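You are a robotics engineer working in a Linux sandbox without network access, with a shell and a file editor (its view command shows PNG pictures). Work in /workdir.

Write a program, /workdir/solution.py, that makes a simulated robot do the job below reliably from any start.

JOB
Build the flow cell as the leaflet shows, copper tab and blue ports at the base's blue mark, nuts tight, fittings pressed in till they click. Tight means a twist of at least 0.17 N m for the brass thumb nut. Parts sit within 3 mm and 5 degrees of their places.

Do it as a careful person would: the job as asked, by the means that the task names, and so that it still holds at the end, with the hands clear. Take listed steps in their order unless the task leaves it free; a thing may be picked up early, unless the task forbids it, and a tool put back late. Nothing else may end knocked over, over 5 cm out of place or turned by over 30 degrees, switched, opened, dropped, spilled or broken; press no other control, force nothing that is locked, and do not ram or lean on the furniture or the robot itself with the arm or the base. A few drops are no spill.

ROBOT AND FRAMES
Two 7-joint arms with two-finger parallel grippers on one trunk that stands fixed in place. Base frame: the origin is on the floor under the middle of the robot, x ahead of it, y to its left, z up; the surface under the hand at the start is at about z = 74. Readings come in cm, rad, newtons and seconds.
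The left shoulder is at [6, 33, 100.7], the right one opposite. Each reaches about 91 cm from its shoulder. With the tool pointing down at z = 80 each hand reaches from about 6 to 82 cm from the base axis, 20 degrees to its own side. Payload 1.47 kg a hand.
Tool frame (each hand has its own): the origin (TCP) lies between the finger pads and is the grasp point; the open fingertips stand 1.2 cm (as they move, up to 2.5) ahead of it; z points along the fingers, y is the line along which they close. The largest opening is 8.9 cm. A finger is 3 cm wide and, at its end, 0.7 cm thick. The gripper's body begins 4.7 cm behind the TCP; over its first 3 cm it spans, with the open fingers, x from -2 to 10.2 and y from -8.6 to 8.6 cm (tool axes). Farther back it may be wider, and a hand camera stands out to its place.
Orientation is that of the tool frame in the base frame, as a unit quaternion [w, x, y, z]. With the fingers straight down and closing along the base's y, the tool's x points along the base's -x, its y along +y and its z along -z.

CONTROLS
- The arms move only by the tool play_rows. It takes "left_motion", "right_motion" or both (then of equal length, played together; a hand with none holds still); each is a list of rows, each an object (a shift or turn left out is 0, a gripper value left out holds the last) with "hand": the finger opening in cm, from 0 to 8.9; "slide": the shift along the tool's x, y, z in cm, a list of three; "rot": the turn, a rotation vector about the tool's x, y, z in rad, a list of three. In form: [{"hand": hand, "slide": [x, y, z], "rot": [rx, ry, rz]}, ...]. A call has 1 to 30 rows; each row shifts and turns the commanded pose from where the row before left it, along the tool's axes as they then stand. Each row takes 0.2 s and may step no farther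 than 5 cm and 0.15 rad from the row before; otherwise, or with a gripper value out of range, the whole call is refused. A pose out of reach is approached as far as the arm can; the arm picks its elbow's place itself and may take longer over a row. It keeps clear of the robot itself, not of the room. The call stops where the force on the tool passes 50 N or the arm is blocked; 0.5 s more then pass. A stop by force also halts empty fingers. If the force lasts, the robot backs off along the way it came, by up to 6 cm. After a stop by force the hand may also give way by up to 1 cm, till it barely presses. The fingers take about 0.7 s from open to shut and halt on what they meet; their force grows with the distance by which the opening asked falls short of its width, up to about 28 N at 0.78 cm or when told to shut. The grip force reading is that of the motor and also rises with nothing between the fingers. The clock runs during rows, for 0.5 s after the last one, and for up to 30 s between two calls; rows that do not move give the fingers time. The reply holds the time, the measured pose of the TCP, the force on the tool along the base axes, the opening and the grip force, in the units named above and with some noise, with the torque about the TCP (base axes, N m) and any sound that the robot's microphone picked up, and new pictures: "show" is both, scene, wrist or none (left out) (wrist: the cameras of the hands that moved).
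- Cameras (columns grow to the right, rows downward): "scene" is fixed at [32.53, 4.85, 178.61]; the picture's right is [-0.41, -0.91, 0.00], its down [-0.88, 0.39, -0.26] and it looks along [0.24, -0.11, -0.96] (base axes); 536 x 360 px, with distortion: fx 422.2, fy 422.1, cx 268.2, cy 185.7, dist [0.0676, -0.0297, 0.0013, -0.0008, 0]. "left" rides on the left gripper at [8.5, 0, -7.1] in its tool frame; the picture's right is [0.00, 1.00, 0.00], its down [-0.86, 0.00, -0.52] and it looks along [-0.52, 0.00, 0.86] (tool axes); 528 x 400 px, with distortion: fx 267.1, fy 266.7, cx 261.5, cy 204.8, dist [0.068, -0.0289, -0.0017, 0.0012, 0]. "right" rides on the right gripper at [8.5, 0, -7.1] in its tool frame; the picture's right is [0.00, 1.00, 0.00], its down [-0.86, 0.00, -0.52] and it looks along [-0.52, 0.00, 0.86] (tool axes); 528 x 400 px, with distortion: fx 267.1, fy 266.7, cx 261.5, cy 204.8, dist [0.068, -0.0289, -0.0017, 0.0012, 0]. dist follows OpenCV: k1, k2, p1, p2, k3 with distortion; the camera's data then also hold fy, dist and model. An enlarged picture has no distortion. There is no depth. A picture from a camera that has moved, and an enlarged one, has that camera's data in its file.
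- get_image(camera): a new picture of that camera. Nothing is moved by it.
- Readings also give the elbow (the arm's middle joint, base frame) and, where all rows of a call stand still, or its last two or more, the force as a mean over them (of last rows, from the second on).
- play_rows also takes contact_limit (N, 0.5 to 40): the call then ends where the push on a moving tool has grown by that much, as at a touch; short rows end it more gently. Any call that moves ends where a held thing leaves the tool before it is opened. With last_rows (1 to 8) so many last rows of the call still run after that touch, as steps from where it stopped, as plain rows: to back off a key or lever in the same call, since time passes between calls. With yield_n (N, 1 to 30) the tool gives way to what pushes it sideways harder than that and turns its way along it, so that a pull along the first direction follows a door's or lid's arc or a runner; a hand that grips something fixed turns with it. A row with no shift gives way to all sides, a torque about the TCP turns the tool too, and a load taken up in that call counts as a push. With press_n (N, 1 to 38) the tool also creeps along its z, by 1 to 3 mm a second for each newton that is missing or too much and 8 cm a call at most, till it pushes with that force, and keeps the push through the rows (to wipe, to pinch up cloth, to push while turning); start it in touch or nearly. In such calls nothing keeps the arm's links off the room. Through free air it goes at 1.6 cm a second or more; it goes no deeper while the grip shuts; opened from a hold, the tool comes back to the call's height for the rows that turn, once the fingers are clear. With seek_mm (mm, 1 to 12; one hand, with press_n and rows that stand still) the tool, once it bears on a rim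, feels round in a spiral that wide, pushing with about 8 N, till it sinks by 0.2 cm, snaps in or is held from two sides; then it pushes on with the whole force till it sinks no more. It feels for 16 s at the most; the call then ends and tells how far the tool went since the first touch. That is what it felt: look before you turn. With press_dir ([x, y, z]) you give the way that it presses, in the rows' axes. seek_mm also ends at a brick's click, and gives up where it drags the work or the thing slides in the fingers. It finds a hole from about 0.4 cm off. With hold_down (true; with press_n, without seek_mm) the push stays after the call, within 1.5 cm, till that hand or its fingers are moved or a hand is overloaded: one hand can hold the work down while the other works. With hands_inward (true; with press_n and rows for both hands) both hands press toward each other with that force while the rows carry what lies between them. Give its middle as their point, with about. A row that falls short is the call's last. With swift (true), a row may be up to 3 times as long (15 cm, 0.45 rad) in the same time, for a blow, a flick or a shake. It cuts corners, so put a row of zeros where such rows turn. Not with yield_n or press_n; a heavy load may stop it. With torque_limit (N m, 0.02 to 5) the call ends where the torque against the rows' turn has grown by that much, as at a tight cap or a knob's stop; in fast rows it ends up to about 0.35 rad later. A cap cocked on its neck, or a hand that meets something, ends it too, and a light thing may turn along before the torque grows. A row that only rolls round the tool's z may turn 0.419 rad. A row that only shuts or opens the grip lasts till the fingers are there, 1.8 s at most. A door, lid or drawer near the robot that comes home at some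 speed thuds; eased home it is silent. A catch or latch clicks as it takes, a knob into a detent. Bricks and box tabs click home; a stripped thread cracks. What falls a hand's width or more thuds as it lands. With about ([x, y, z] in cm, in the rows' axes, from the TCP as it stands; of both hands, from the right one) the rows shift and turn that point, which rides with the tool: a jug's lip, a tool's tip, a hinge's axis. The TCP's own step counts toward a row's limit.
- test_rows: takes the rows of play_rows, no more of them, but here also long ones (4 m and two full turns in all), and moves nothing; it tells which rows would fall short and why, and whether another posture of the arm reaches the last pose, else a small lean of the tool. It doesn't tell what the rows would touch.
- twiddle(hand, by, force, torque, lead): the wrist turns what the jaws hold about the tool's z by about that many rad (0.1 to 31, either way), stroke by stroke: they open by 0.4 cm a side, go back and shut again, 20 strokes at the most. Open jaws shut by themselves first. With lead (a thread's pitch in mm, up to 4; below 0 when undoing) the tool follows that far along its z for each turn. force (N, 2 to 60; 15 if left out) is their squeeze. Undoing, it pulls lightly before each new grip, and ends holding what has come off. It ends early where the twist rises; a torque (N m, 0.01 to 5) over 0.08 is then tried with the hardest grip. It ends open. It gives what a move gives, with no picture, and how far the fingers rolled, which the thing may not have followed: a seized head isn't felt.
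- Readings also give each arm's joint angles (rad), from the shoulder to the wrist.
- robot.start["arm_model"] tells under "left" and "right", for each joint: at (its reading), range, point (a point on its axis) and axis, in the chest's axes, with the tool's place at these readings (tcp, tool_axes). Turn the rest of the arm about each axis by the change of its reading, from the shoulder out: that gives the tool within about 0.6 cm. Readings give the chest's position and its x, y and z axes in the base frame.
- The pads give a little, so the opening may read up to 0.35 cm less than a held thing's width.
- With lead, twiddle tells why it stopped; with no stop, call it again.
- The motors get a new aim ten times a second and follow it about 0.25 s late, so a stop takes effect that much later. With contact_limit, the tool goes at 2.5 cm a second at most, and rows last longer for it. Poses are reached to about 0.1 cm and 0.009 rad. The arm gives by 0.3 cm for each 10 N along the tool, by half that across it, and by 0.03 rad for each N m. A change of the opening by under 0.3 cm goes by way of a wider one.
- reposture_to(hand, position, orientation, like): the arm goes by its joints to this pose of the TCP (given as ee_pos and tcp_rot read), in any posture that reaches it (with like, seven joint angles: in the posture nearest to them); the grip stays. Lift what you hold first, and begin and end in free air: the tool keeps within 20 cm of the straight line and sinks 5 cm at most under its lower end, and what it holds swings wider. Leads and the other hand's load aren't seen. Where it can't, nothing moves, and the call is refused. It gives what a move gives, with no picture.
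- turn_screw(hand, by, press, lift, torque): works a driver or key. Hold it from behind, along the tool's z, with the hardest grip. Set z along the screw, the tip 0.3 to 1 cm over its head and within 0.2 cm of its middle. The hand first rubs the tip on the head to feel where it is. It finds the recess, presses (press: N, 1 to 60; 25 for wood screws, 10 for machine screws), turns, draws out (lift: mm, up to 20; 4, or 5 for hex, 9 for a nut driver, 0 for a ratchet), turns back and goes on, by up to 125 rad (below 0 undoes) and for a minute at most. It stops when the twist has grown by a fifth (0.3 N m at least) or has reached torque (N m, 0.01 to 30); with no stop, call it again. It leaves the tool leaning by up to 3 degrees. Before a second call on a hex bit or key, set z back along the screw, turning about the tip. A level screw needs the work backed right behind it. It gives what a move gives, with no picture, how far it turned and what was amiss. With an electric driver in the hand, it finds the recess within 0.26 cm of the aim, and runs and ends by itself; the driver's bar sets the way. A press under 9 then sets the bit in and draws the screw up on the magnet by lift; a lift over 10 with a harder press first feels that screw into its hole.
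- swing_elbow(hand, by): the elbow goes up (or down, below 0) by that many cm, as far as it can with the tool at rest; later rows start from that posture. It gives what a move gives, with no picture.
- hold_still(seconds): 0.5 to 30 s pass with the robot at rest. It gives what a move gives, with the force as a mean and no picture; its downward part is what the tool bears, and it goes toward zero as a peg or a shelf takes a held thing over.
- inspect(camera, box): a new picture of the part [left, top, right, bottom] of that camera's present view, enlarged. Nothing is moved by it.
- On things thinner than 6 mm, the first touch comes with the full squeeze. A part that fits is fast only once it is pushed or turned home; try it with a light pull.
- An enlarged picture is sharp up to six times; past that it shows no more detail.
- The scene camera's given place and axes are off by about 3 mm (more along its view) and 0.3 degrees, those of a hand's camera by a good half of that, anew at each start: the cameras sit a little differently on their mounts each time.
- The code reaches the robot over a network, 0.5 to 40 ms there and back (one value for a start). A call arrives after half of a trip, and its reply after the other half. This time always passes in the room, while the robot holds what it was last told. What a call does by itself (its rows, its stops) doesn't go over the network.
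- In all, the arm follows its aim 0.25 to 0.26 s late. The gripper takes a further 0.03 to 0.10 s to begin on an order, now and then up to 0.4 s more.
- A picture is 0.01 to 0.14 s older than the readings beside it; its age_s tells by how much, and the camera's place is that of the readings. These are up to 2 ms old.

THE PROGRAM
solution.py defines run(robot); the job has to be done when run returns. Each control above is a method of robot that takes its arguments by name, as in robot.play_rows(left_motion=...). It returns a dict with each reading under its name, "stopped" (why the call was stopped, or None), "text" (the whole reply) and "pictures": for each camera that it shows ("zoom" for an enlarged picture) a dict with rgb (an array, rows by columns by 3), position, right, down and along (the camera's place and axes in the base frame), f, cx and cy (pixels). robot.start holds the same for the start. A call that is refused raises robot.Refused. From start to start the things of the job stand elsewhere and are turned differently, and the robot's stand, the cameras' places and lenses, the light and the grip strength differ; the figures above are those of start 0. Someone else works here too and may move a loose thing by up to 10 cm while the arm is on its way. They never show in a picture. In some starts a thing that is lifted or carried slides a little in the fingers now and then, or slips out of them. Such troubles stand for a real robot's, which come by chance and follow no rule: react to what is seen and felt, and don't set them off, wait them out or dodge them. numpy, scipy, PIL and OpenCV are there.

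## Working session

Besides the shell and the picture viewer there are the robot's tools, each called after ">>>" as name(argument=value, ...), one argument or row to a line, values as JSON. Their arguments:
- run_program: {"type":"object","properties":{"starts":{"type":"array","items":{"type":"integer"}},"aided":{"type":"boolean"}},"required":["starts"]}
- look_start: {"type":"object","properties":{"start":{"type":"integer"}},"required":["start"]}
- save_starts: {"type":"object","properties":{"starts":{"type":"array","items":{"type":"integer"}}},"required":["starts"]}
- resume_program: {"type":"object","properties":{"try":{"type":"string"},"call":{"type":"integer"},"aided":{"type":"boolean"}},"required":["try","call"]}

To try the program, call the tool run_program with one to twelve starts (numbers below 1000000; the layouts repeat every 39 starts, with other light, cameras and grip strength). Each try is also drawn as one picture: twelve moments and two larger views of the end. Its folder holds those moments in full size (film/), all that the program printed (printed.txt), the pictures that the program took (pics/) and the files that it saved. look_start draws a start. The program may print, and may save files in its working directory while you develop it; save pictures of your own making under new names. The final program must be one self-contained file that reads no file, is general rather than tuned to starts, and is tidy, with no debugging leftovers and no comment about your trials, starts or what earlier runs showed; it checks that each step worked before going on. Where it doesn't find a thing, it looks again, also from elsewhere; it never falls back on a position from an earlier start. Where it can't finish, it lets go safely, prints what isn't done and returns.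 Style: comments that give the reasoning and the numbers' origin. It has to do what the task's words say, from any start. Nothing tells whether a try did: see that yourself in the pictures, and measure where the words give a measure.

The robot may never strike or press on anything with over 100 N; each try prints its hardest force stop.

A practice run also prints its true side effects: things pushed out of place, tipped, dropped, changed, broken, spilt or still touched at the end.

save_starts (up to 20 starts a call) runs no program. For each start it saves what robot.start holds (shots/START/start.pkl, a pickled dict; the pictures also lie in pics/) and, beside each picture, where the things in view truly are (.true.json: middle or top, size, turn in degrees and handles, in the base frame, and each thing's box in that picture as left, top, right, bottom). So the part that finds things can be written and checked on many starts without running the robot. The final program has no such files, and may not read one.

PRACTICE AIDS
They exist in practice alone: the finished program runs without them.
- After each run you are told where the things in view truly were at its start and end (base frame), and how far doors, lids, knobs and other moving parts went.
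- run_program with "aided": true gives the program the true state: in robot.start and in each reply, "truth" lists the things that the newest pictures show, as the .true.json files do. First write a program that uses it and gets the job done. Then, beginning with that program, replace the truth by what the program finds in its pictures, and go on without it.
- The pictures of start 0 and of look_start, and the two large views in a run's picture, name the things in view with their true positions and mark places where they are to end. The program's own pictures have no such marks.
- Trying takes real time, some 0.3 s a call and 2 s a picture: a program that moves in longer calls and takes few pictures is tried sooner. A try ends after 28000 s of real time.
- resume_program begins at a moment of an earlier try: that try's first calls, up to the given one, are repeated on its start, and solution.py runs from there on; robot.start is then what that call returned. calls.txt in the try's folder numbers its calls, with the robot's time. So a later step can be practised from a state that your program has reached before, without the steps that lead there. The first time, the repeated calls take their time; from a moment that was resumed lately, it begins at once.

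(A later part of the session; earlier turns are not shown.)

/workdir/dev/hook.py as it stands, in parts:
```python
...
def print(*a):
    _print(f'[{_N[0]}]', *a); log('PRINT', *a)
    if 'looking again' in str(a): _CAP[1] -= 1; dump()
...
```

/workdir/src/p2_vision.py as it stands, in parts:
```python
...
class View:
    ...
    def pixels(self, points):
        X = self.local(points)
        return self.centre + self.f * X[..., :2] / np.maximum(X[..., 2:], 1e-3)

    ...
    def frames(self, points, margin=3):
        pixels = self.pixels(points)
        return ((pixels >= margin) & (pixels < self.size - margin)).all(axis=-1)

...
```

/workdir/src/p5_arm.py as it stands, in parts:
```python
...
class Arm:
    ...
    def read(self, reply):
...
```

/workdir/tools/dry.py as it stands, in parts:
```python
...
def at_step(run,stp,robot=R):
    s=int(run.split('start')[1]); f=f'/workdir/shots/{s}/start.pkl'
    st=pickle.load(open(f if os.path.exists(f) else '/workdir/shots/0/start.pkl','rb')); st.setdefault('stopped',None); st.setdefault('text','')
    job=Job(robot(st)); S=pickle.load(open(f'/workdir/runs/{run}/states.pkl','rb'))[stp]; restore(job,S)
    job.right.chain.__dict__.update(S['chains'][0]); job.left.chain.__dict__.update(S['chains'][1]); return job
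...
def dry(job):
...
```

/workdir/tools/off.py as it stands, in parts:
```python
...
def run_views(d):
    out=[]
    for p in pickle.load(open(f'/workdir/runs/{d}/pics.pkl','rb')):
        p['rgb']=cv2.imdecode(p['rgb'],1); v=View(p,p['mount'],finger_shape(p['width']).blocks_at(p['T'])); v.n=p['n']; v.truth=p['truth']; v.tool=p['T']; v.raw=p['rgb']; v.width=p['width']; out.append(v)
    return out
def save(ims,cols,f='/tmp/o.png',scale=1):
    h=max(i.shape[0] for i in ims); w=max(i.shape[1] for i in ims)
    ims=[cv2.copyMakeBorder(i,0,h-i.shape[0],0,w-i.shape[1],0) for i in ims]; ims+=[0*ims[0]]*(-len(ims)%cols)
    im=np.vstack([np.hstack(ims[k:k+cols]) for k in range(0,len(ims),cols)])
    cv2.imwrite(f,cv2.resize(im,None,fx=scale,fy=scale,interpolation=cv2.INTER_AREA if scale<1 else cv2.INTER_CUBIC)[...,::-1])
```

```bash
cd /workdir; sed -n 1,290p src/p7_job.py
```

```text
# ---------------------------------------------------------------------------------------------
# The job
# ---------------------------------------------------------------------------------------------

# Camera places 44 cm over the bench and the tool's pitch there; each picture covers 52 x 40 cm.
STATIONS = [(44, -33, 15), (60, -31, 15), (72, -32, 24), (68, 5, 22), (58, 6, 15), (44, 5, 15)]
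HOVER = 84.2      # a part's foot, when it is measured over the cell: clear of rods and fittings
GRAZE = -0.1      # the gap still taken once a plan is under way; it is within a picture's error
PITCH = 0.1       # of the M6 rods' thread
TORQUE = 0.22     # N m; 0.17 is asked for, and the wrist reads torques to about 0.03


class Job:
    def __init__(self, robot):
        self.right = Arm(robot, 'right', pose(36, -28, 102) @ tool(0))
        self.left = Arm(robot, 'left', pose(25, 42, 105) @ tool(-30 * DEG))
        self.room, self.slots, self.loose, self.base, self.grey = {}, [], [], None, None
        self.built = []  # the parts in the cell, with their poses in the base's frame
        self.parts = [kind for kind, _ in LAYERS] + [NUT] * 4 + [FITTINGS[c] for c, _, _ in PORTS]
        self.surveys, self.in_doubt = 0, True

    # ----- what stands where -----

    def cell(self):
        if self.base is None:
            return []
        return [Thing(BASE, self.base)] + [Thing(t.kind, self.base @ t.T) for t in self.built]

    def things(self, but=None):
        return [t for t in [*self.room.values(), *self.slots, *self.cell(), *self.loose] if t is not but]

    def park(self, arm):
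        if apart(arm.T, arm.rest) > 2 and not arm.go([arm.rest], blocks_of(self.things())):
            raise Trouble(f'the {arm.name} arm has no free way to its place of rest')

    def use(self, arm):
        """Takes the other arm out of this one's way."""
        self.park(self.left if arm is self.right else self.right)

    def go(self, arm, poses):
        self.use(arm)
        return arm.go(poses, blocks_of(self.things()))

    def overview(self, arm, stations):
        """Pictures from high up; in each survey they are taken from somewhat different places."""
        views, (shift, yaw) = [], [(-3, -15 * DEG), (0, 0), (3, 20 * DEG)][self.surveys % 3]
        arm.rise()
        arm.grip(8.9)
        for x, y, pitch in stations:
            if self.go(arm, [pose(x + shift, y + aside, 118) @ tool(yaw, pitch * DEG) @ pose(-8.5, 0, 7.1)
                             for aside in (0, 4, 8, 12)]):
                views.append(arm.picture([99, 0, 429, 250]))  # the part that the fingers leave free
        if not views:
            raise Trouble('no place was found to look from')
        return views

    def find_fixture(self, kind, search):
        found = search()
        if not found:
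            raise Trouble(f'the {kind.name} was not found')
        self.room[kind] = max(found, key=lambda thing: thing.score)

    def study_base(self, views):
        """Looks at the base from all sides, to place it exactly and to find its blue mark.  As
        long as it is bare, it also shows how the camera sits on its mount."""
        arm, close = self.right, []
        corners = place(self.base, patch(0, 0, 4.2, (6.5, 4.7, 4.2)))
        for side in heading(self.base) + np.arange(4) * np.pi / 2:
            if self.go(arm, [pose(*self.base[:2, 3], TABLE + 3, side + turn * DEG)
                             @ pose(25 * np.sin(slant * DEG), 0, 25 * np.cos(slant * DEG))
                             @ tool(0, pitch * DEG) @ pose(-8.5, 0, 7.1)
                             for turn in (0, 25, -25, 45, -45) for slant, pitch in ((38, 0), (28, 14), (22, 24))]):
                close.append(arm.look(corners))
        finder = Finder(close + views, self.grey, self.cell()[1:])
        self.base = finder.again(Thing(BASE, self.base), level_spread(0.3, 0.02)).T
        if not self.built:
            self.base, arm.mount, _ = fit_mount(finder.views, BASE.shape, self.base, arm.mount)
        turned = self.base @ pose(yaw=np.pi)
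        marks = [finder.blue_mark(T) for T in (self.base, turned)]
        if max(mark or 0 for mark in marks) < 0.15:
            raise Trouble("the base's blue mark was not seen")
        self.base = self.base if (marks[0] or 0) > (marks[1] or 0) else turned

    def find_cell(self, views):
        finder = Finder(views, self.grey, self.room.values())
        if self.base is not None:
            near = Finder(views, self.grey, self.cell()[1:]).again(self.cell()[0], level_spread(0.3, 0.03))
            if near.score > 0.45 and apart(near.T, self.base) < 0.3:
                return
        if any(thing.kind is END_PLATE for thing in self.built):
            found = finder.end_plates(TABLE + LAYERS[-1][1])
        else:
            found = finder.level_things(BASE, TABLE, 4)
        if not found:
            raise Trouble('the base was not found')
        self.base = at_height(max(found, key=lambda thing: thing.score).T, TABLE)
        try:
            self.study_base(views)
        except Trouble:
            self.base = None
            raise

    def survey(self):
        """Finds the room, the cell and all parts that are still to be built in."""
        self.surveys += 1
        if WALL not in self.room:  # the elbow works close to it; tipping the hand is safe before that
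            arm = self.right
            arm.slide(pose(*arm.T[:3, 3]) @ step(turn=(-15 * DEG, 0, 0)) @ tool(np.pi - 0.2 * (self.surveys - 1)))
            self.find_fixture(WALL, Finder([arm.picture([0, 0, *PICTURE])], None).wall)
        views = self.overview(self.right, STATIONS)
        if APPARATUS not in self.room:
            # Most of what the pictures show is bench.
            self.grey = np.median(np.concatenate([v.rgb[::4, ::4].reshape(-1, 3) for v in views]), axis=0)
            self.find_fixture(WALL, Finder(views, self.grey).wall)
            self.find_fixture(LEAFLET, Finder(views, self.grey).leaflet)
            self.find_fixture(APPARATUS, Finder(self.overview(self.left, [(63, 20, 24)]), self.grey).apparatus)
        self.find_cell(views)
        finder = Finder(views, self.grey, [t for t in self.room.values() if t.kind is not HOLDER] + self.cell())
        wanted, self.loose = self.parts[len(self.built):], []

        def seek(kinds, search):
            missing = [kind for kind in wanted if kind in kinds]
            for thing in finder.keep(search(), missing) if missing else []:
                wanted.remove(thing.kind)
                self.loose.append(thing)

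        seek([END_PLATE], lambda: finder.end_plates(TABLE))
        seek(PLATES, lambda: finder.plates(TABLE + RAIL_TOP) + (finder.plates(TABLE) if self.slots else []))
        if not self.slots and self.loose:
            self.slots = [Thing(SLOT, at_height(t.T, TABLE)) for t in self.loose if t.kind in PLATES]
        finder.known += self.slots
        holders = [holder for holder in finder.level_things(HOLDER, TABLE, 8) if holder.score > 0.6]
        self.room.update({HOLDER: holder for holder in finder.keep(holders, [HOLDER])})
        seek([FELT], lambda: finder.felts(TABLE))
        for kind in (NUT, *FITTINGS.values()):
            seek([kind], lambda: finder.round_things(kind))
        self.in_doubt = False

    def look_at(self, arm, *things):
        """A finder on a close picture of some things, in which all the others may hide them."""
        points = np.concatenate([place(t.T, t.kind.shape.edges[:, 0]) for t in things])
        view = arm.look(np.r_[points + [0.8, 0.8, 0], points - [0.8, 0.8, 0]])
        return Finder([view], self.grey)

    def measure(self, finder, thing, spread, arm=None):
        """A thing's pose and score in a close picture, with the others as what may hide it."""
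        finder.known = [t for t in self.things() if t.kind is not thing.kind or apart(t.T, thing.T) > 0.01
                        or abs(t.T[2, 3] - thing.T[2, 3]) > 0.01]
        if arm and arm.load:
            finder.known.append(Thing(arm.load.kind, arm.T @ arm.load.T))
        return finder.again(thing, np.asarray(spread, float))

    def measure_cell(self, finder):
        base = self.measure(finder, self.cell()[0], level_spread(0.15, 0.015), self.right)
        if base.score < 0.35:
            raise Trouble('the base is not where it was')
        self.base = base.T

    def measure_load(self, finder, arm):
        """Measures the part in the fingers, and tells whether it has slid there; the pads leave it
        three ways to move.  A small part's size says little about its distance from the camera,
        so it is taken to sit where it was grasped, or straight below, while the picture allows."""
        held = Thing(arm.load.kind, arm.T @ arm.load.T)
        sideways = 0.03 if held.kind in SMALL else 0.12
        near, far = (self.measure(finder, held, [x, 0.06, z, 0.005, turn, 0.005])
                     for x, z, turn in ((sideways, 0.12, 0.02), (0.6, 0.6, 0.2)))
        best = far if far.score > near.score + 0.15 else near
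        if best.score < 0.35:
            raise Trouble(f'the {held.kind.name} does not sit in the fingers as it should')
        arm.load.T = inverse(arm.T) @ best.T
        return best is far or np.linalg.norm(difference(held.T, best.T)[:3]) > 0.3

    # ----- taking and setting down -----

    def choose(self, kind, targets):
        """A part, an arm, a grasp, and where to set it down first if it can't go straight in."""
        arms, shoulder = [self.right, self.left], pose(*self.right.chain.points[0])
        things = sorted((t for t in self.loose if t.kind is kind), key=lambda t: apart(t.T, shoulder))
        if not things:
            raise Trouble(f'no {kind.name} was found')
        planners = [Planner(self.things(but=thing)) for thing in things]
        for thing, planner in zip(things, planners):
            way = not is_lying(thing) and planner.transfer(thing, targets, arms[:1], DIRECT)
            if way:
                return thing, *way, None
        for thing, planner in zip(things, planners):
            way = planner.detour(thing, targets, self.slots, arms)
            if way:
                return thing, *way
        raise Trouble(f'there is no room to grasp the {kind.name}')

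    def come_over(self, arm, T, opening, but=None):
        """Goes to the height of travel over a tool pose, in a posture that is good down there."""
        self.use(arm)
        angles = Planner(self.things(but), GRAZE).rate(arm, T, opening)[1]
        if angles is None:
            raise Trouble(f'the {arm.name} hand has no room at {T[:3, 3].round()}')
        way = difference(arm.T, at_height(T, arm.T[2, 3]))
        there = np.abs(way * [1, 1, 1, 10, 10, 10]).max() < 1 and np.abs(angles - arm.angles).max() < 0.4
        if not there and not arm.travel(at_height(T, max(TRAVEL, T[2, 3])), angles, blocks_of(self.things())):
            raise Trouble(f'the {arm.name} arm has no free way to {T[:3, 3].round()}')

    def come_down(self, arm, T):
        arm.slide(raised(T, 3.5))
        if arm.slide(T, pace=0.35, guard=5) and arm.T[2, 3] > T[2, 3] + 0.2:
            raise Trouble(f'the {arm.name} hand met something on its way down')

    def pick(self, arm, thing, grasp):
        kind, width = thing.kind, span(thing.kind, inverse(grasp) @ thing.T)
        self.come_down(arm, grasp)
        arm.grip(width - 0.8)  # gives the full squeeze, and leaves a sign if the part is lost
        if abs(arm.opening - width) > 0.35:
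            raise Trouble(f'the fingers closed to {arm.opening} cm on the {kind.name}')
        hold = inverse(arm.T) @ thing.T
        if not kind.period and not is_lying(thing):  # turn its frame so that y is the closing line
            hold = hold @ pose(yaw=heading(arm.T) - heading(thing.T))
        hold[1, 3] = 0  # the fingers have centred it
        arm.load, arm.span = Thing(kind, hold), width
        self.loose.remove(thing)
        arm.slide(raised(arm.T, 1.2), pace=0.3)
        arm.rise()

    def take(self, kind, targets):
        """Ends with a part in the right hand, held so that it can be put at one of the targets."""
        for _ in range(8):
            thing, arm, grasp, stopover = self.choose(kind, targets)
            opening = opening_for(kind, inverse(grasp) @ thing.T)
            self.come_over(arm, grasp, opening, but=thing)
            roomy = Planner(self.things(but=thing), 0.3).rate(arm, grasp, opening + 0.5)[0] < np.inf
            arm.grip(opening + 0.5 * roomy)
            spread = [0.05, 0.3, 0.3, 0.1, 0.05, 0] if is_lying(thing) else level_spread(0.35, 0.05)
            seen = self.measure(self.look_at(arm, thing), thing, spread)
            if seen.score < 0.4:
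                raise Trouble(f'the {kind.name} is not where it was')
            moved, thing.T = seen.T @ inverse(thing.T), seen.T
            grasp, planned = moved @ grasp, grasp
            if apart(grasp, planned) < 0.7 and hand_gap(grasp, arm.opening, blocks_of(self.things(thing))) > 0:
                self.pick(arm, thing, grasp)
                if stopover is None:
                    return
                self.set_down(arm, stopover)
        raise Trouble(f'the {kind.name} could not be brought within reach')

    def carry_over(self, arm, targets):
        """Carries the load over the best of some targets, which it returns."""
        target = Planner(self.things(), GRAZE).put(arm, arm.load.kind, arm.load.T, targets)
        if target is None:
            raise Trouble(f'the {arm.load.kind.name} cannot be put down as it is held')
        self.come_over(arm, target @ inverse(arm.load.T), opening_for(arm.load.kind, arm.load.T, letting_go=True))
        return target

    def let_go(self, arm):
        held, arm.load = arm.load, None
        arm.grip(opening_for(held.kind, held.T, letting_go=True))
        arm.slide(raised(arm.T, 2.5), pace=0.5)
        arm.rise()

    def set_down(self, arm, targets):
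        target = self.carry_over(arm, targets)
        self.measure_load(self.look_at(arm, Thing(arm.load.kind, arm.T @ arm.load.T)), arm)
        put = target @ inverse(arm.load.T)
        arm.slide(raised(put, 3))
        if not arm.slide(raised(put, 0.7), pace=0.4, guard=4):
            arm.slide(raised(put, -0.5), pace=0.07, guard=2.5)
        self.loose.append(Thing(arm.load.kind, target))
        self.let_go(arm)

    # ----- the leaflet's steps -----

    def draw_base_near(self):
        """Nuts are turned with the fingers straight down.  If a rod stands too far out for that,
        the base is drawn nearer by its pins, as little as will do."""
        arm = self.right

        def reach(T):
            return max(apart(T @ pose(x, y), pose(*arm.chain.points[0])) for x, y in RODS)

        if reach(self.base) < UPRIGHT_REACH + 0.5:
            return
        goal = nearer_place(self.base, reach, [*self.room.values(), *self.slots], self.loose)
        planner = Planner(self.things())
        grasp = min((self.base @ grasp_pose((0, 0, BASE.tips + 1), BASE.tips, yaw, 0, BASE.width)
                     for yaw in (np.pi / 2, -np.pi / 2)), key=lambda T: planner.rate(arm, T, 7.6)[0])
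        self.come_over(arm, grasp, 7.6)
        arm.grip(7.6)
        hold = inverse(grasp) @ self.base
        self.measure_cell(self.look_at(arm, self.cell()[0]))
        self.come_down(arm, self.base @ inverse(hold))
```

```bash
cd /workdir; sed -n 290,530p src/p7_job.py
```

```text
        self.come_down(arm, self.base @ inverse(hold))
        arm.grip(BASE.width - 0.8)
        arm.slide(goal @ inverse(hold), pace=0.2, give=25)
        self.base = pose(*(arm.T @ hold)[:2, 3], TABLE, heading(arm.T @ hold))
        arm.grip(7.6)
        arm.rise()
        self.measure_cell(self.look_at(arm, self.cell()[0]))
        if reach(self.base) > UPRIGHT_REACH + 0.5:
            raise Trouble('the base did not follow the hand')

    def aim(self, spot):
        """Holds the load over its spot in the cell, measures both in one picture, and returns the
        tool pose that seats it."""
        arm, kind = self.right, self.right.load.kind
        spot = inverse(self.base) @ self.carry_over(arm, kind.alike(self.base @ spot))
        arm.slide(at_height(self.base @ spot, HOVER) @ inverse(arm.load.T))
        finder = self.look_at(arm, self.cell()[0], Thing(kind, arm.T @ arm.load.T))
        slid = self.measure_load(finder, arm)
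        self.measure_cell(finder)
        put = self.base @ spot @ inverse(arm.load.T)
        if kind in FITTINGS.values():  # the ports are in the end plate, which has play on the rods
            plate = self.cell()[len(LAYERS)]
            put = self.measure(finder, plate, level_spread(0.07, 0.01), arm).T @ inverse(plate.T) @ put
        gap = hand_gap(put, opening_for(kind, arm.load.T, letting_go=True), blocks_of(self.things()))
        if gap < GRAZE or slid and kind in SMALL:
            raise Trouble(f'the {kind.name} has slid in the fingers')
        return put

    def lower(self, put, entry):
        """Lowers the load until it bears, slowly from where it may first touch (entry: how far
        over its seat that is).  Returns how far short of the seat it came to rest."""
        arm, start = self.right, raised(put, entry + 0.3)
        arm.slide(at_height(put, arm.T[2, 3]), pace=0.3)
        if not arm.slide(start, pace=0.5, guard=5):
            for _ in range(2):
                if apart(arm.T, start) > 0.07:
                    arm.slide(start)
            # The tapers of pins and holes take up what is left of the error, if the arm gives way.
            if not self.sink(put[2, 3] + max(entry - 0.7, -0.35), 0.1) and entry > 0.35:
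                self.sink(put[2, 3] - 0.35, 0.2)
        return arm.T[2, 3] - put[2, 3]

    def settle(self, put):
        """A part that has stopped on a taper goes on once the arm has given way."""
        for _ in range(3):
            before = self.right.T[2, 3]
            self.sink(put[2, 3] - 0.35, 0.1)
            if self.right.T[2, 3] > before - 0.08:
                break
        return self.right.T[2, 3] - put[2, 3]

    def sink(self, z, pace):
        return self.right.slide(at_height(self.right.T, z), pace, guard=10, give=2)

    def press(self, force, **options):
        arm = self.right
        arm.play([{}] * 6, press_n=force, press_dir=(-arm.T[2, :3]).tolist(), **options)

    def build_in(self, kind, spot, seat):
        """Takes a part and brings it to its spot in the cell; seat does the last centimetres
        and tells whether that worked."""
        self.take(kind, kind.alike(self.base @ spot))
        for attempt in range(4):
            if seat(self.aim(spot), attempt):
                self.built.append(Thing(kind, spot))
                self.let_go(self.right)
                return
            self.right.slide(raised(self.right.T, 1), pace=0.3)
            self.right.rise(TRAVEL - 3)
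        raise Trouble(f'the {kind.name} does not go into its place')

    def check_last(self):
        """Looks whether the part that was built in last has stayed there."""
        part = self.cell()[-1]
        finder = self.look_at(self.right, self.cell()[0], part)
        self.measure_cell(finder)
        seen = self.measure(finder, part, [0.06, 0.06, 0.2, 0, 0, 0.01])
        if seen.score < 0.3:
            self.built.pop()
            raise Trouble(f'the {part.kind.name} is not in its place')

    def stack(self, kind, foot):
        entry = {FELT: 0.6, END_PLATE: ROD_TOP - foot}.get(kind, PIN_TOP - foot)

        def seat(put, attempt):
            # Fingertips that reach round a thin plate come to rest on the layer below it.
            tips = place(put, hand_points(kind.width)[0])[:, 2].min()
            allowed = 0.15 + max(TABLE + foot - tips, 0)
            if self.lower(put, entry) > allowed and self.settle(put) > allowed and attempt:
                self.press(6, seek_mm=2)
                self.sink(put[2, 3] - 0.35, 0.2)
            return -0.25 < self.right.T[2, 3] - put[2, 3] < allowed

        self.build_in(kind, pose(z=foot), seat)
        self.check_last()

    def start_nut(self, x, y):
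        """Sets a nut on its rod, where it sinks by 0.7 cm until the threads meet."""
        def seat(put, attempt):
            if self.lower(put, 0.7) > 0.1 and self.settle(put) > 0.25 and attempt:
                self.press(6, seek_mm=2)
                self.settle(put)
            return abs(self.right.T[2, 3] - put[2, 3]) < 0.25

        self.build_in(NUT, pose(x, y, ROD_TOP - 0.7), seat)

    def measure_nut(self, nut):
        """Comes over a nut on its rod.  Returns the tool's pose on it, relative to the base, and
        the gap under the nut (None if it is not there)."""
        arm, planner = self.right, Planner(self.things(), GRAZE)
        on_rod = Thing(NUT, self.base @ nut.T)
        grasp = min(grasps(on_rod, 0), key=lambda T: planner.rate(arm, T, 3.6)[0])
        self.come_over(arm, grasp, 3.6)
        hold = inverse(grasp) @ on_rod.T
        finder = self.look_at(arm, self.cell()[0], on_rod)
        self.measure_cell(finder)
        seen = self.measure(finder, Thing(NUT, self.base @ nut.T), [0.02, 0.02, 0.4, 0, 0, 0])
        if seen.score < 0.3:
            return None, None
        nut.T[2, 3] = max(seen.T[2, 3] - TABLE, CELL_TOP)
        return self.base @ nut.T @ inverse(hold), nut.T[2, 3] - CELL_TOP

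    def turn_nut(self, grasp, by):
        """Returns how far the fingers turned, and whether the torque was reached."""
        arm = self.right
        arm.grip(3.6)
        self.come_down(arm, grasp)
        arm.call('twiddle', hand='right', by=float(by), lead=10 * PITCH, torque=TORQUE)
        rolled, tight = float(re.search(r'rolled: (\S+)', arm.text)[1]), 'torque asked' in arm.text
        arm.slide(raised(arm.T, 2.5), pace=0.5)
        arm.rise()
        return rolled, tight

    def screw_on(self, index, x, y):
        """Runs a nut down to just over the end plate.  The rods stand outside the stack, so a nut
        that pressed now would tip the plate up over the other rods' threads."""
        if len(self.built) == index:
            self.start_nut(x, y)
        for _ in range(5):
            grasp, gap = self.measure_nut(self.built[index])
            if gap is None:
                self.built.pop()
                raise Trouble('the nut is not on its rod')
            if gap < 0.22:
                return
            if self.turn_nut(grasp, min((gap - 0.13) / PITCH * 2 * np.pi, 31))[1]:
                raise Trouble('the nut turns hard before it is down')
        raise Trouble('the nut does not run down its thread')

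    def tighten(self):
        """Tightens crosswise.  Each nut relieves the others, so it goes round until none yields."""
        nuts, firm = [thing for thing in self.built if thing.kind is NUT], 0
        for nut in itertools.islice(itertools.cycle(nuts), 20):
            grasp, gap = self.measure_nut(nut)
            if gap is None:
                raise Trouble('a nut is not seen on its rod')
            rolled, tight = self.turn_nut(grasp, 31)
            firm = 0 if not tight or gap > 0.3 else firm + 1 if rolled < 0.3 else 1
            if firm == len(nuts):
                return
        raise Trouble('the nuts do not get tight')

    def press_in(self, colour, x, y):
        arm = self.right

        def latched():
            return arm.sounds[-1:] in (['snap'], ['click'])

        def seat(put, attempt):
            arm.sounds = []
            if self.lower(put, BODY[0]) > 0.1 and not latched():
                self.settle(put)
            for force in (6, 10, 16):
                if not latched():
                    on_rim = arm.T[2, 3] - put[2, 3] > 0.6 and force > 6
                    self.press(force, **({'seek_mm': 2} if on_rim else {}))
            return latched()

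        self.build_in(FITTINGS[colour], pose(x, y, CELL_TOP - BODY[0]), seat)
        self.check_last()

    # ----- the whole -----

    def get_clear(self):
        """Sets down what the hands hold, and lifts them."""
        for arm in (self.right, self.left):
            if arm.load:
                arm.rise()
                held = Thing(arm.load.kind, arm.T @ arm.load.T)
                places = itertools.islice(Planner(self.things()).free_places(held, self.slots), 6)
                self.set_down(arm, [T for spot in places for T in held.kind.alike(spot)])
            if arm.T[2, 3] < TRAVEL - 3:
                arm.grip(arm.opening + 1.0)
            arm.rise()

    def attempt(self, action):
        """Does a step; after a mishap it gets clear, looks at everything anew and tries again."""
        for _ in range(5):
            try:
                if self.in_doubt:
                    self.get_clear()
                    self.survey()
                action()
                return True
            except Trouble as trouble:
                print(f'{trouble}; looking again')
                self.in_doubt = True
        return False

    def steps(self):
        bind = functools.partial
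        yield 'bring the base within reach', self.draw_base_near
        for kind, foot in LAYERS:
            yield f'stack the {kind.name}', bind(self.stack, kind, foot)
        for i, (x, y) in enumerate(RODS):
            yield f'screw on nut {i + 1}', bind(self.screw_on, len(LAYERS) + i, x, y)
        yield 'tighten the nuts', self.tighten
        for colour, x, y in PORTS:
            yield f'press in a {colour} fitting', bind(self.press_in, colour, x, y)


def run(robot):
    job = Job(robot)
    steps = list(job.steps())
    while steps and job.attempt(steps[0][1]):
        steps.pop(0)
    try:
        job.get_clear()
        job.park(job.right)
    except Trouble as trouble:
        print(trouble)
    print('Not done: ' + '; '.join(name for name, _ in steps) if steps else 'The cell is built.')
```

```bash
cd /workdir; cat dev/hook.py; for f in tools/mk.sh tools/dry.py tools/mock.py tools/smoke.py tools/off.py tools/pic.py tools/ed.py tools/ls.sh; do echo "#### $f"; cat $f; done; cat /tmp/a.py; ls runs | tail -30; ls dev
```

```text
# ======================= development only =======================
import pickle, time, traceback
np.set_printoptions(precision=2, suppress=True, linewidth=200)
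_LOG = open('log.txt', 'w', buffering=1); _N = [0]; _PICS = []; _J = []; _T = [0.0]; _TRUTH = [None]; _CAP = [2700, 9]
_print = print
def log(*a): _print(f'[{_N[0]} {_T[0]:.0f}s]', *a, file=_LOG)
def ps(T): return f'({T[0,3]:.2f} {T[1,3]:.2f} {T[2,3]:.2f} y{heading(T)/DEG:.1f} t{min(tilt(T), np.pi-tilt(T))/DEG:.1f})'
class Spy:
    def __init__(s, robot): s.r = robot; s.start = robot.start; s.Refused = robot.Refused
    def __getattr__(s, name):
        def f(**k):
            if _T[0] > _CAP[0] or _CAP[1] < 0: raise RuntimeError('dev cap')
            try: r = getattr(s.r, name)(**k)
            except s.r.Refused as e: log('   REFUSED', name, str(e)[:80], np.round(k.get('position', 0), 1), np.round(k.get('like', 0), 2), getattr(_J[0], k.get('hand', 'right')).angles); raise
            _N[0] += 1; _T[0] = r.get('t', _T[0])
            if r.get('truth'): _TRUTH[0] = r['truth']
            extra = [l[:150] for l in r['text'].split('\n') if not l.startswith(('t:', 'left_', 'right_', 'chest')) and 'allow a turn' not in l]
            h = k.get('hand') or k.get('camera') or ('left' if 'left_motion' in k else 'right')
            if name == 'inspect':
                p = dict(r['pictures']['zoom']); a = getattr(_J[0], h); p['rgb'] = cv2.imencode('.png', p['rgb'])[1]
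                _PICS.append(dict(p, n=_N[0], T=a.T, width=a.opening, mount=a.mount, truth=r.get('truth'), hand=h))
            else:
                o = {a: b for a, b in k.items() if a in ('contact_limit', 'press_n', 'seek_mm')}
                log('   ', name[:4], h[0], len(k.get(h + '_motion', [])), o or '', r[h + '_ee_pos'], 'w', r[h + '_width'], 'F', r[h + '_wrist_force'], 'q3 %.1f q7 %.1f' % tuple(np.array(r[h + '_joint angles'])[[2, 6]]), *extra)
            return r
        return f
def wrapm(cls, name, after):
    old = getattr(cls, name)
    def new(self, *a, **k):
        t = time.process_time()
        try: r = old(self, *a, **k)
        except Trouble as e: raise
        after(self, r, time.process_time() - t, *a, **k); return r
    setattr(cls, name, new)
wrapm(Job, 'measure', lambda s, r, dt, f, t, sp, arm=None: log('  measure', t.kind.name, ps(r.T), 'd', difference(t.T, r.T) * [1, 1, 1, 57, 57, 57], 'score %.2f' % r.score))
wrapm(Job, 'choose', lambda s, r, dt, k, tg: log('CHOOSE', k.name, ps(r[0].T), r[1].name, ps(r[2]), 'via ' + ps(r[3][0]) if r[3] else 'direct', 'cpu %.1f' % dt))
wrapm(Job, 'lower', lambda s, r, dt, put, e: log('  LOWER short %.2f' % r, 'off', difference(put, s.right.T)[:2]))
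wrapm(Job, 'study_base', lambda s, r, dt, v: log('BASE', ps(s.base), 'mount', difference(np.eye(4), s.right.mount) * [1, 1, 1, 1e3, 1e3, 1e3]))
wrapm(Finder, 'blue_mark', lambda s, r, dt, T: log('  mark', r))
wrapm(Job, 'survey', lambda s, r, dt: log('SURVEY cpu %.0f' % dt, *['\n      %s %s %.2f' % (t.kind.name, ps(t.T), t.score) for t in [*s.room.values(), *s.loose]]))
wrapm(Job, 'settle', lambda s, r, dt, put: log('  SETTLE short %.2f' % r, 'off', difference(put, s.right.T)[:2]))
def print(*a):
    _print(f'[{_N[0]}]', *a); log('PRINT', *a)
    if 'looking again' in str(a): _CAP[1] -= 1; dump()
def dump():
    pickle.dump(_PICS, open('pics.pkl', 'wb'))
def state(job):
    f = lambda L: [(t.kind.name, t.T.copy(), t.score) for t in L]
    return dict(n=_N[0], room=f(job.room.values()), slots=f(job.slots), loose=f(job.loose), built=f(job.built), base=job.base, grey=job.grey, mount=job.right.mount, chains=(job.right.chain.__dict__, job.left.chain.__dict__))
def restore(job, st):
    K = {k.name: k for k in (BASE, END_PLATE, HOLDER, LEAFLET, NUT, FELT, WALL, SLOT, APPARATUS, *PLATES, *FITTINGS.values())}
    f = lambda L: [Thing(K[n], T, s) for n, T, s in L]
    job.room = {t.kind: t for t in f(st['room'])}; job.slots = f(st['slots']); job.loose = f(st['loose']); job.built = f(st['built'])
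    job.base, job.grey, job.right.mount, job.surveys, job.in_doubt = st['base'], st['grey'], st['mount'], 1, False
_steps = Job.steps; _STATES = {}
def steps(job):
    _J[:] = [job]; first = 0
    if RESUME:
        st = pickle.load(open(RESUME[0], 'rb'))[RESUME[1]]; restore(job, st); first = RESUME[1]; _N[0] = st['n']
    for i, (name, action) in enumerate(_steps(job)):
        if i < first or not WANT(i, name): continue
        def act(i=i, name=name, action=action):
            _STATES.setdefault(i, state(job)); pickle.dump(_STATES, open('states.pkl', 'wb')); log('STEP', i, name); action()
        yield name, act
Job.steps = steps
_run = run
def run(robot):
    spy = Spy(robot)
    if RESUME:
        chains = list(pickle.load(open(RESUME[0], 'rb'))[RESUME[1]]['chains'])
        Chain.__init__ = lambda s, start, name: s.__dict__.update(chains[name == 'left'])
    t = time.time()
    try: _run(spy)
    except Exception: _print(traceback.format_exc()[-250:]); log(traceback.format_exc())
    dump(); print('sim %.0f s, real %.0f s, cpu %.0f s' % (_T[0], time.time() - t, time.process_time()))
#### tools/mk.sh
#!/bin/bash
# mk.sh final | mk.sh "<python expr of i,name>" [states.pkl step]
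cd /workdir
cat src/p*.py > solution.py
if [ "$1" != final ]; then
  cat dev/hook.py >> solution.py
  echo "WANT = lambda i, name: ${1:-True}" >> solution.py
  if [ -n "$2" ]; then echo "RESUME = ('$2', $3)" >> solution.py; else echo "RESUME = None" >> solution.py; fi
  [ -f dev/extra.py ] && cat dev/extra.py >> solution.py
fi
python3 -m py_compile solution.py && wc -l solution.py
#### tools/dry.py
exec(open('/workdir/tools/off.py').read())
class R:
    Refused=Exception
    def __init__(s,st): s.start=st
K = {k.name: k for k in (BASE, END_PLATE, HOLDER, LEAFLET, NUT, FELT, WALL, SLOT, APPARATUS, *PLATES, *FITTINGS.values())}
def setup(i):
    st=pickle.load(open(f'/workdir/shots/{i}/start.pkl','rb')); st.setdefault('stopped',None); st.setdefault('text','')
    job=Job(R(st)); kn=[Thing(K[n],T,s) for n,T,s in pickle.load(open(f'/workdir/data/known{i}.pkl','rb'))]
    wanted=list(job.parts)
    for t in sorted(kn,key=lambda t:-t.score):
        if t.kind is BASE: job.base=t.T
        elif t.kind in (WALL,LEAFLET,HOLDER): job.room[t.kind]=t
        elif t.kind in wanted: wanted.remove(t.kind); job.loose.append(t)
    _,tr=survey_views(i); b=[t for t in tr if t['name']=='cell base'][0]
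    yaw=[v for k,v in b.items() if 'turn' in k or 'yaw' in k][0]
    if abs(wrap(heading(job.base)-yaw*DEG))>1: job.base=job.base@pose(yaw=np.pi)
    job.slots=[Thing(SLOT,at_height(t.T,TABLE)) for t in job.loose if t.kind in PLATES]
    fl=max(job.slots,key=lambda s:s.T[0,3]+s.T[1,3]); job.room[APPARATUS]=Thing(APPARATUS,pose(fl.T[0,3]-2.5+5.15,job.room[WALL].T[1,3]+78.2+3.4,TABLE))
    return job,wanted
def restore(job, st):
    f = lambda L: [Thing(K[n], T, s) for n, T, s in L]
    job.room = {t.kind: t for t in f(st['room'])}; job.slots = f(st['slots']); job.loose = f(st['loose']); job.built = f(st['built'])
    job.base, job.grey, job.right.mount, job.surveys, job.in_doubt = st['base'], st['grey'], st['mount'], 1, False
def at_step(run,stp,robot=R):
    s=int(run.split('start')[1]); f=f'/workdir/shots/{s}/start.pkl'
    st=pickle.load(open(f if os.path.exists(f) else '/workdir/shots/0/start.pkl','rb')); st.setdefault('stopped',None); st.setdefault('text','')
    job=Job(robot(st)); S=pickle.load(open(f'/workdir/runs/{run}/states.pkl','rb'))[stp]; restore(job,S)
    job.right.chain.__dict__.update(S['chains'][0]); job.left.chain.__dict__.update(S['chains'][1]); return job
def ps(T): return f'({T[0,3]:.2f} {T[1,3]:.2f} {T[2,3]:.2f} y{heading(T)/DEG:.1f} t{min(tilt(T), np.pi-tilt(T))/DEG:.1f})'
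import os
ONLY=eval(os.environ.get('ONLY','None'))
def dry(job):
    out=[]
    def reach(T): return max(apart(T@pose(x,y),pose(*job.right.chain.points[0])) for x,y in RODS)
    if reach(job.base)>=UPRIGHT_REACH+0.5:
        g=nearer_place(job.base,reach,[*job.room.values(),*job.slots],job.loose); out.append('nudge %.1f/%.0f'%(apart(g,job.base),wrap(heading(g)-heading(job.base))/DEG)); job.base=g
    spots=[pose(z=f) for _,f in LAYERS]+[pose(x,y,CELL_TOP) for x,y in RODS]+[pose(x,y,CELL_TOP-BODY[0]) for _,x,y in PORTS]
    for n,(kind,spot) in enumerate(zip(job.parts,spots)):
        if ONLY and n+1 not in ONLY:
            job.built.append(Thing(kind,spot)); c=[t for t in job.loose if t.kind is kind]; job.loose.remove(c[0]); continue
        sp=spot if kind is not NUT else raised(spot,0.6)
        txt=''
        for _ in range(5):
            try: thing,arm,grasp,stop=job.choose(kind,kind.alike(job.base@sp))
            except Trouble as e:
                c=[t for t in job.loose if t.kind is kind]; txt+=' FAIL%s'%[t.T[:2,3].round().tolist() for t in c]
                if c: job.loose.remove(c[0])
                break
            job.loose.remove(thing); p=round((np.pi-tilt(grasp))/DEG)
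            if stop is None:
                if p: txt+=f' p{p}'
                break
            T=Planner(job.things()).put(arm,kind,inverse(grasp)@thing.T,stop); job.loose.append(Thing(kind,T))
            txt+=f' {arm.name[0].upper()}{p}>'+('rail' if T[2,3]>75.2 and kind in PLATES else 'laid' if tilt(T)>1 else 'bench')
        if txt: out.append(f'{n+1}{kind.name[:4]}:'+txt)
        job.built.append(Thing(kind,spot))
        if kind is NUT:
            pl=Planner(job.things(but=None)); nut=job.cell()[-1]
            c=min(pl.rate(job.right,T,3.6)[0] for T in grasps(nut,0))
            if c==np.inf: out.append(f'{n+1} NOTURN')
    return out
if __name__=='__main__':
    for i in map(int,sys.argv[1:]):
        t=time.time(); job,w=setup(i)
        try: o=dry(job)
        except Trouble as e: o=['TROUBLE',str(e)]
        print(i,'%.0fs'%(time.time()-t),[k.name for k in w] or '',' | '.join(o),flush=True)
#### tools/mock.py
exec(open('/workdir/tools/dry.py').read().split("if __name__")[0])
import traceback
class Mock:
    class Refused(Exception): pass
    def __init__(s,st):
        s.start=st; s.r=dict(st); s.ch={h:Chain(st,h) for h in ('left','right')}; s.T={}; s.warn=[]; s.n=0
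        for h in s.ch:
            w,x,y,z=st[h+'_tcp_rot']; T=pose(*st[h+'_ee_pos']); T[:3,:3]=Rotation.from_quat([x,y,z,w]).as_matrix(); s.T[h]=T
    def out(s,h,text=''):
        T=s.T[h]; x,y,z,w=Rotation.from_matrix(T[:3,:3]).as_quat(); s.n+=1
        s.r.update({h+'_ee_pos':T[:3,3].tolist(),h+'_tcp_rot':[w,x,y,z],h+'_wrist_force':[0,0,0],'stopped':None,'text':text}); return dict(s.r)
    def reposture_to(s,hand,position,orientation,like):
        w,x,y,z=orientation; T=pose(*position); T[:3,:3]=Rotation.from_quat([x,y,z,w]).as_matrix(); s.T[hand]=T; s.r[hand+'_joint angles']=like; return s.out(hand)
    def play_rows(s,left_motion=None,right_motion=None,**o):
        h='left' if left_motion else 'right'; rows=left_motion or right_motion; assert len(rows)<=30
        for r in rows:
            assert np.linalg.norm(r.get('slide',0))<5 and np.linalg.norm(r.get('rot',0))<0.15
            s.T[h]=s.T[h]@step(r.get('slide',(0,0,0)),r.get('rot',(0,0,0)))
            if 'hand' in r: s.r[h+'_width']=r['hand']+0.8*(r['hand']<s.r[h+'_width']-1 and s.T[h][2,3]<85.5)
        q=np.array(s.r[h+'_joint angles'],float)
        for _ in range(20):
            S,P,A=s.ch[h].forward(q); miss=np.r_[s.T[h][:3,3]-S[:3,3],30*cv2.Rodrigues(s.T[h][:3,:3]@S[:3,:3].T)[0][:,0]]
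            J=np.r_[np.cross(A,S[:3,3]-P).T,30*A.T]; d=J.T@np.linalg.solve(J@J.T+2*np.eye(6),miss); q+=d*min(1,0.2/(np.abs(d).max()+1e-9))
        if np.linalg.norm(miss)>0.3 or q[3]<0.55 or abs(q[6])>3.0: s.warn.append(f'IK {h} {s.T[h][:3,3].round()} {q.round(1)}')
        s.r[h+'_joint angles']=q.tolist()
        return s.out(h,'heard: snap' if 'press_n' in o else '')
    def twiddle(s,**k): s.tight=True; return s.out('right','fingers rolled: 0.1\n'+'rose to the torque asked for'*bool(k['by']==31))
    def hold_still(s,**k): return s.out('right')
def mock(i):
    ref,_=setup(i); st=ref.right.robot.start; rob=Mock(st); job=Job(rob); rob.tight=False
    job.right.picture=job.left.picture=lambda box: None
    def survey():
        job.surveys+=1; job.room={WALL:ref.room[WALL]}; n=len(job.overview(job.right,STATIONS)); job.room[LEAFLET]=ref.room[LEAFLET]
        n+=10*len(job.overview(job.left,[(63,20,24)]))
        if job.surveys==1: job.base,job.room,job.slots,job.loose=ref.base,ref.room,ref.slots,ref.loose
        else: job.room=ref.room
        if n!=16: rob.warn.append(f'views {n}')
        job.in_doubt=False
    job.survey=survey
    job.look_at=lambda *a: None
    def measure(f,t,sp,arm=None):
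        if t.kind is NUT and rob.tight: rob.tight=False; return Thing(NUT,at_height(t.T,TABLE+CELL_TOP),0.9)
        return Thing(t.kind,t.T,0.9)
    job.measure=measure
    def lower(put,entry): job.right.slide(put); return 0
    job.lower=lower; job.settle=lambda put: 0
    for name,act in job.steps():
        if job.in_doubt: job.survey()
        try: act()
        except Trouble as e: rob.warn.append(f'{name}: {e}'); break
    job.get_clear(); job.park(job.right)
    return rob
if __name__=='__main__':
    for i in map(int,sys.argv[1:]):
        t=time.time()
        try: r=mock(i); print(i,'%.0fs'%(time.time()-t),r.n,r.warn[:4],flush=True)
        except Exception: print(i,traceback.format_exc()[-500:])
#### tools/smoke.py
# runs the built solution.py against the kinematic mock with recorded pictures; only shows crashes
exec(open('/workdir/tools/mock.py').read().split("def mock(i)")[0])
import runpy,os,shutil
os.makedirs('/tmp/smoke',exist_ok=True); os.chdir('/tmp/smoke')
st=pickle.load(open('/workdir/shots/0/start.pkl','rb')); st.setdefault('stopped',None); st.setdefault('text','')
P=pickle.load(open('/workdir/runs/021_start0/pics.pkl','rb'))
class M(Mock):
    k=0
    def inspect(s,camera,box):
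        p=dict(P[s.k]); s.k+=1; p['rgb']=cv2.imdecode(p['rgb'],1)
        if s.k>int(sys.argv[1]): raise RuntimeError('smoke test ends here')
        return dict(s.out(camera),pictures={'zoom':p})
runpy.run_path('/workdir/solution.py')['run'](M(st))
#### tools/off.py
import pickle,json,glob,time,sys
sys.path.insert(0,'/workdir/tools')
for f in sorted(glob.glob('/workdir/src/p*.py')): exec(compile(open(f).read(),f,'exec'))
from sheet import sheet
np.set_printoptions(precision=3,suppress=True,linewidth=170)
def toolT(t): 
    T=np.eye(4); T[:3,3]=t[0]; T[:3,:3]=t[1]; return T
def mk(p,w=8.9,mount=np.eye(4)):
    return View(p,mount,finger_shape(p.get('width',w)).blocks_at(toolT(p['tcp'])) if 'tcp' in p else [])
def survey_views(i):
    s=[p for p in pickle.load(open(f'/workdir/data/survey{i}.pkl','rb')) if 'dist' not in p]
    tr={}
    for p in pickle.load(open(f'/workdir/data/survey{i}.pkl','rb')):
        for t in p['truth'] or []: tr[(t['name'],round(t['centre'][0]),round(t['centre'][1]))]=t
    return [mk(p) for p in s],list(tr.values())
def draw(view,things,scale=1,blocks=()):
    im=cv2.resize(np.clip(view.rgb,0,255).astype(np.uint8),None,fx=scale,fy=scale,interpolation=cv2.INTER_CUBIC)
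    for shape,T in things:
        pts,_=shape.seen_from(place(inverse(T),view.eye)); w=place(T,pts); k=view.shows(w,shape.blocks_at(T)+list(blocks))
        for u in (view.pixels(w[k])+0.5)*scale-0.5: cv2.circle(im,(int(u[0]*16),int(u[1]*16)),14,(0,255,0),-1,cv2.LINE_AA,4)
    return im
REGION=(26,100,-64,32)
def run_views(d):
    out=[]
    for p in pickle.load(open(f'/workdir/runs/{d}/pics.pkl','rb')):
        p['rgb']=cv2.imdecode(p['rgb'],1); v=View(p,p['mount'],finger_shape(p['width']).blocks_at(p['T'])); v.n=p['n']; v.truth=p['truth']; v.tool=p['T']; v.raw=p['rgb']; v.width=p['width']; out.append(v)
    return out
def save(ims,cols,f='/tmp/o.png',scale=1):
    h=max(i.shape[0] for i in ims); w=max(i.shape[1] for i in ims)
    ims=[cv2.copyMakeBorder(i,0,h-i.shape[0],0,w-i.shape[1],0) for i in ims]; ims+=[0*ims[0]]*(-len(ims)%cols)
    im=np.vstack([np.hstack(ims[k:k+cols]) for k in range(0,len(ims),cols)])
    cv2.imwrite(f,cv2.resize(im,None,fx=scale,fy=scale,interpolation=cv2.INTER_AREA if scale<1 else cv2.INTER_CUBIC)[...,::-1])
#### tools/pic.py
exec(open('/workdir/tools/off.py').read())
# pic.py cols scale run:n,n,n ...
ims=[]
for a in sys.argv[3:]:
    d,ns=a.split(':'); vs={v.n:v for v in run_views(d)}
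    for n in ns.split(','):
        n=min(vs,key=lambda k:abs(k-int(n))); im=vs[n].raw.copy(); cv2.putText(im,f'{d[4:]} {n}',(4,18),0,0.6,(255,255,0),2); ims.append(im)
save(ims,int(sys.argv[1]),scale=float(sys.argv[2]))
#### tools/ed.py
def sub(f,a,b,n=1):
    f='/workdir/src/'+[x for x in __import__('os').listdir('/workdir/src') if x.startswith('p%d'%f)][0]
    s=open(f).read(); assert s.count(a)>=1,(f,a); assert n==0 or s.count(a)==1,('many',a); open(f,'w').write(s.replace(a,b))
#### tools/ls.sh
#!/bin/bash
# ls.sh run_folder [from_call to_call]  - compact log
f=/workdir/runs/$1/log.txt
if [ -z "$2" ]; then grep -E "STEP|CHOOSE|LOWER|PRINT|SETTLE|REFUSED|twid|heard" $f | sed -E 's/ cpu .*//; s/ +/ /g; s/F \[[^]]*\] //; s/\(right hand\)//' | cut -c1-${W:-150}
else awk -v a=$2 -v b=$3 '/^\[/{n=substr($1,2)+0} n>=a && n<=b' $f | sed -E "s/ +/ /g; s/the force on the tool changed.*/GUARD/; s/stopped in row ([0-9]+) \((right|left) hand\):/@\1/; s/'contact_limit': /cl/" | cut -c1-${W:-170}; fi
exec(open('/workdir/tools/dry.py').read().split("ONLY=")[0])
S=pickle.load(open('/workdir/runs/024_start6/states.pkl','rb')); print({k:v['n'] for k,v in S.items()})
vs=run_views('024_start6'); ims=[]
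for stp,lo,hi in ((5,174,187),(9,360,372)):
    job=at_step('024_start6',stp); V=[v for v in vs if lo<=v.n<=hi]
    f=Finder(V,job.grey,[t for t in job.room.values()]+job.cell()); loose=f.keep(f.plates(TABLE+RAIL_TOP),job.parts[len(job.built):])
    job.loose=[t for t in job.loose if t.kind not in PLATES]+loose
    t=time.time(); F=StrayFinder(V,job.grey,job.things()); G=F.flat_guesses(GASKET,np.array([60,-15,78]),70); print(len(G),time.time()-t)
    r=F.stray(GASKET,np.array([60,-15,78]),70); print(time.time()-t, r and (ps(r.T),r.score),[(x['centre'],x['tilt'],x['yaw']) for x in V[-2].truth if 'gasket' in x['name']])
    for v in V:
        if r and v.frames(r.middle()[None])[0]: 
            u=v.pixels(r.middle()).astype(int)*2; im=draw(v,[(GASKET.shape,r.T)],2); ims.append(cv2.getRectSubPix(im,(300,300),tuple(map(float,u))))
save(ims,5,scale=0.8)
020_start9
021_start0
021_start1
021_start11
021_start9
022_start11
023_start0
023_start1
023_start11
023_start12
023_start15
023_start16
023_start18
023_start19
023_start5
023_start6
023_start8
023_start9
024_start0
024_start1
024_start11
024_start12
024_start15
024_start16
024_start18
024_start19
024_start5
024_start6
024_start8
024_start9
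e1.py
e10.py
e2.py
e3.py
e4.py
e5.py
e6.py
e7.py
e8.py
e9.py
hook.py
lib0.py
```

```bash
cd /workdir; cat > /tmp/a.py <<'E'
exec(open('/workdir/tools/dry.py').read().split("ONLY=")[0])
vs=run_views('024_start6'); ims=[]
for stp,lo,hi,c in ((5,174,187,(66,-8.4,79.4)),(9,360,372,(65.9,-4.7,75.4))):
    job=at_step('024_start6',stp); V=[v for v in vs if lo<=v.n<=hi]
    print([x for x in V[-2].truth if 'gasket' in x['name']][:4])
    for v in V:
        if v.frames(np.array([c]))[0]:
            u=v.pixels(c); print(v.n,u,v.eye, v.f); ims.append(cv2.resize(cv2.getRectSubPix(v.raw,(200,200),tuple(map(float,u))),None,fx=2,fy=2,interpolation=cv2.INTER_CUBIC))
save(ims,4,scale=1)
E
python3 /tmp/a.py
```

```text
[{'name': 'black gasket', 'centre': [65.9, -9.4, 76.4], 'size': [7.4, 5.0, 0.3], 'yaw': -179.0, 'tilt': 0, 'foot_top_z': [76.3, 76.6]}, {'name': 'black gasket', 'centre': [66.0, -8.4, 79.4], 'size': [7.4, 5.0, 0.3], 'yaw': 1.0, 'tilt': 52, 'foot_top_z': [77.4, 81.5]}, {'name': 'black gasket', 'centre': [70.8, 13.3, 75.6], 'size': [7.4, 5.0, 0.3], 'yaw': 6.0, 'tilt': 0, 'foot_top_z': [75.5, 75.8]}, {'name': 'black gasket', 'centre': [59.6, 20.2, 75.6], 'size': [7.4, 5.0, 0.3], 'yaw': 6.0, 'tilt': 0, 'foot_top_z': [75.5, 75.8]}]
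182 [412.049 275.881] [ 67.99    4.945 117.864] 436.6
184 [440.291  93.999] [ 58.053   5.816 117.813] 436.6
[{'name': 'black gasket', 'centre': [65.9, -9.4, 76.4], 'size': [7.4, 5.0, 0.3], 'yaw': -179.0, 'tilt': 0, 'foot_top_z': [76.3, 76.6]}, {'name': 'black gasket', 'centre': [65.9, -4.7, 75.4], 'size': [7.4, 5.0, 0.3], 'yaw': 1.0, 'tilt': 32, 'foot_top_z': [74.0, 76.9]}, {'name': 'black gasket', 'centre': [66.0, -9.4, 78.1], 'size': [7.4, 5.0, 0.3], 'yaw': 1.0, 'tilt': 0, 'foot_top_z': [77.9, 78.2]}, {'name': 'black gasket', 'centre': [65.9, -9.4, 77.5], 'size': [7.4, 5.0, 0.3], 'yaw': 1.0, 'tilt': 0, 'foot_top_z': [77.4, 77.7]}]
368 [333.379 336.007] [ 71.011   4.814 117.924] 436.6
370 [386.853 187.319] [ 61.054   5.865 117.883] 436.6
372 [441.288  20.834] [ 47.016   4.924 117.863] 436.6
```

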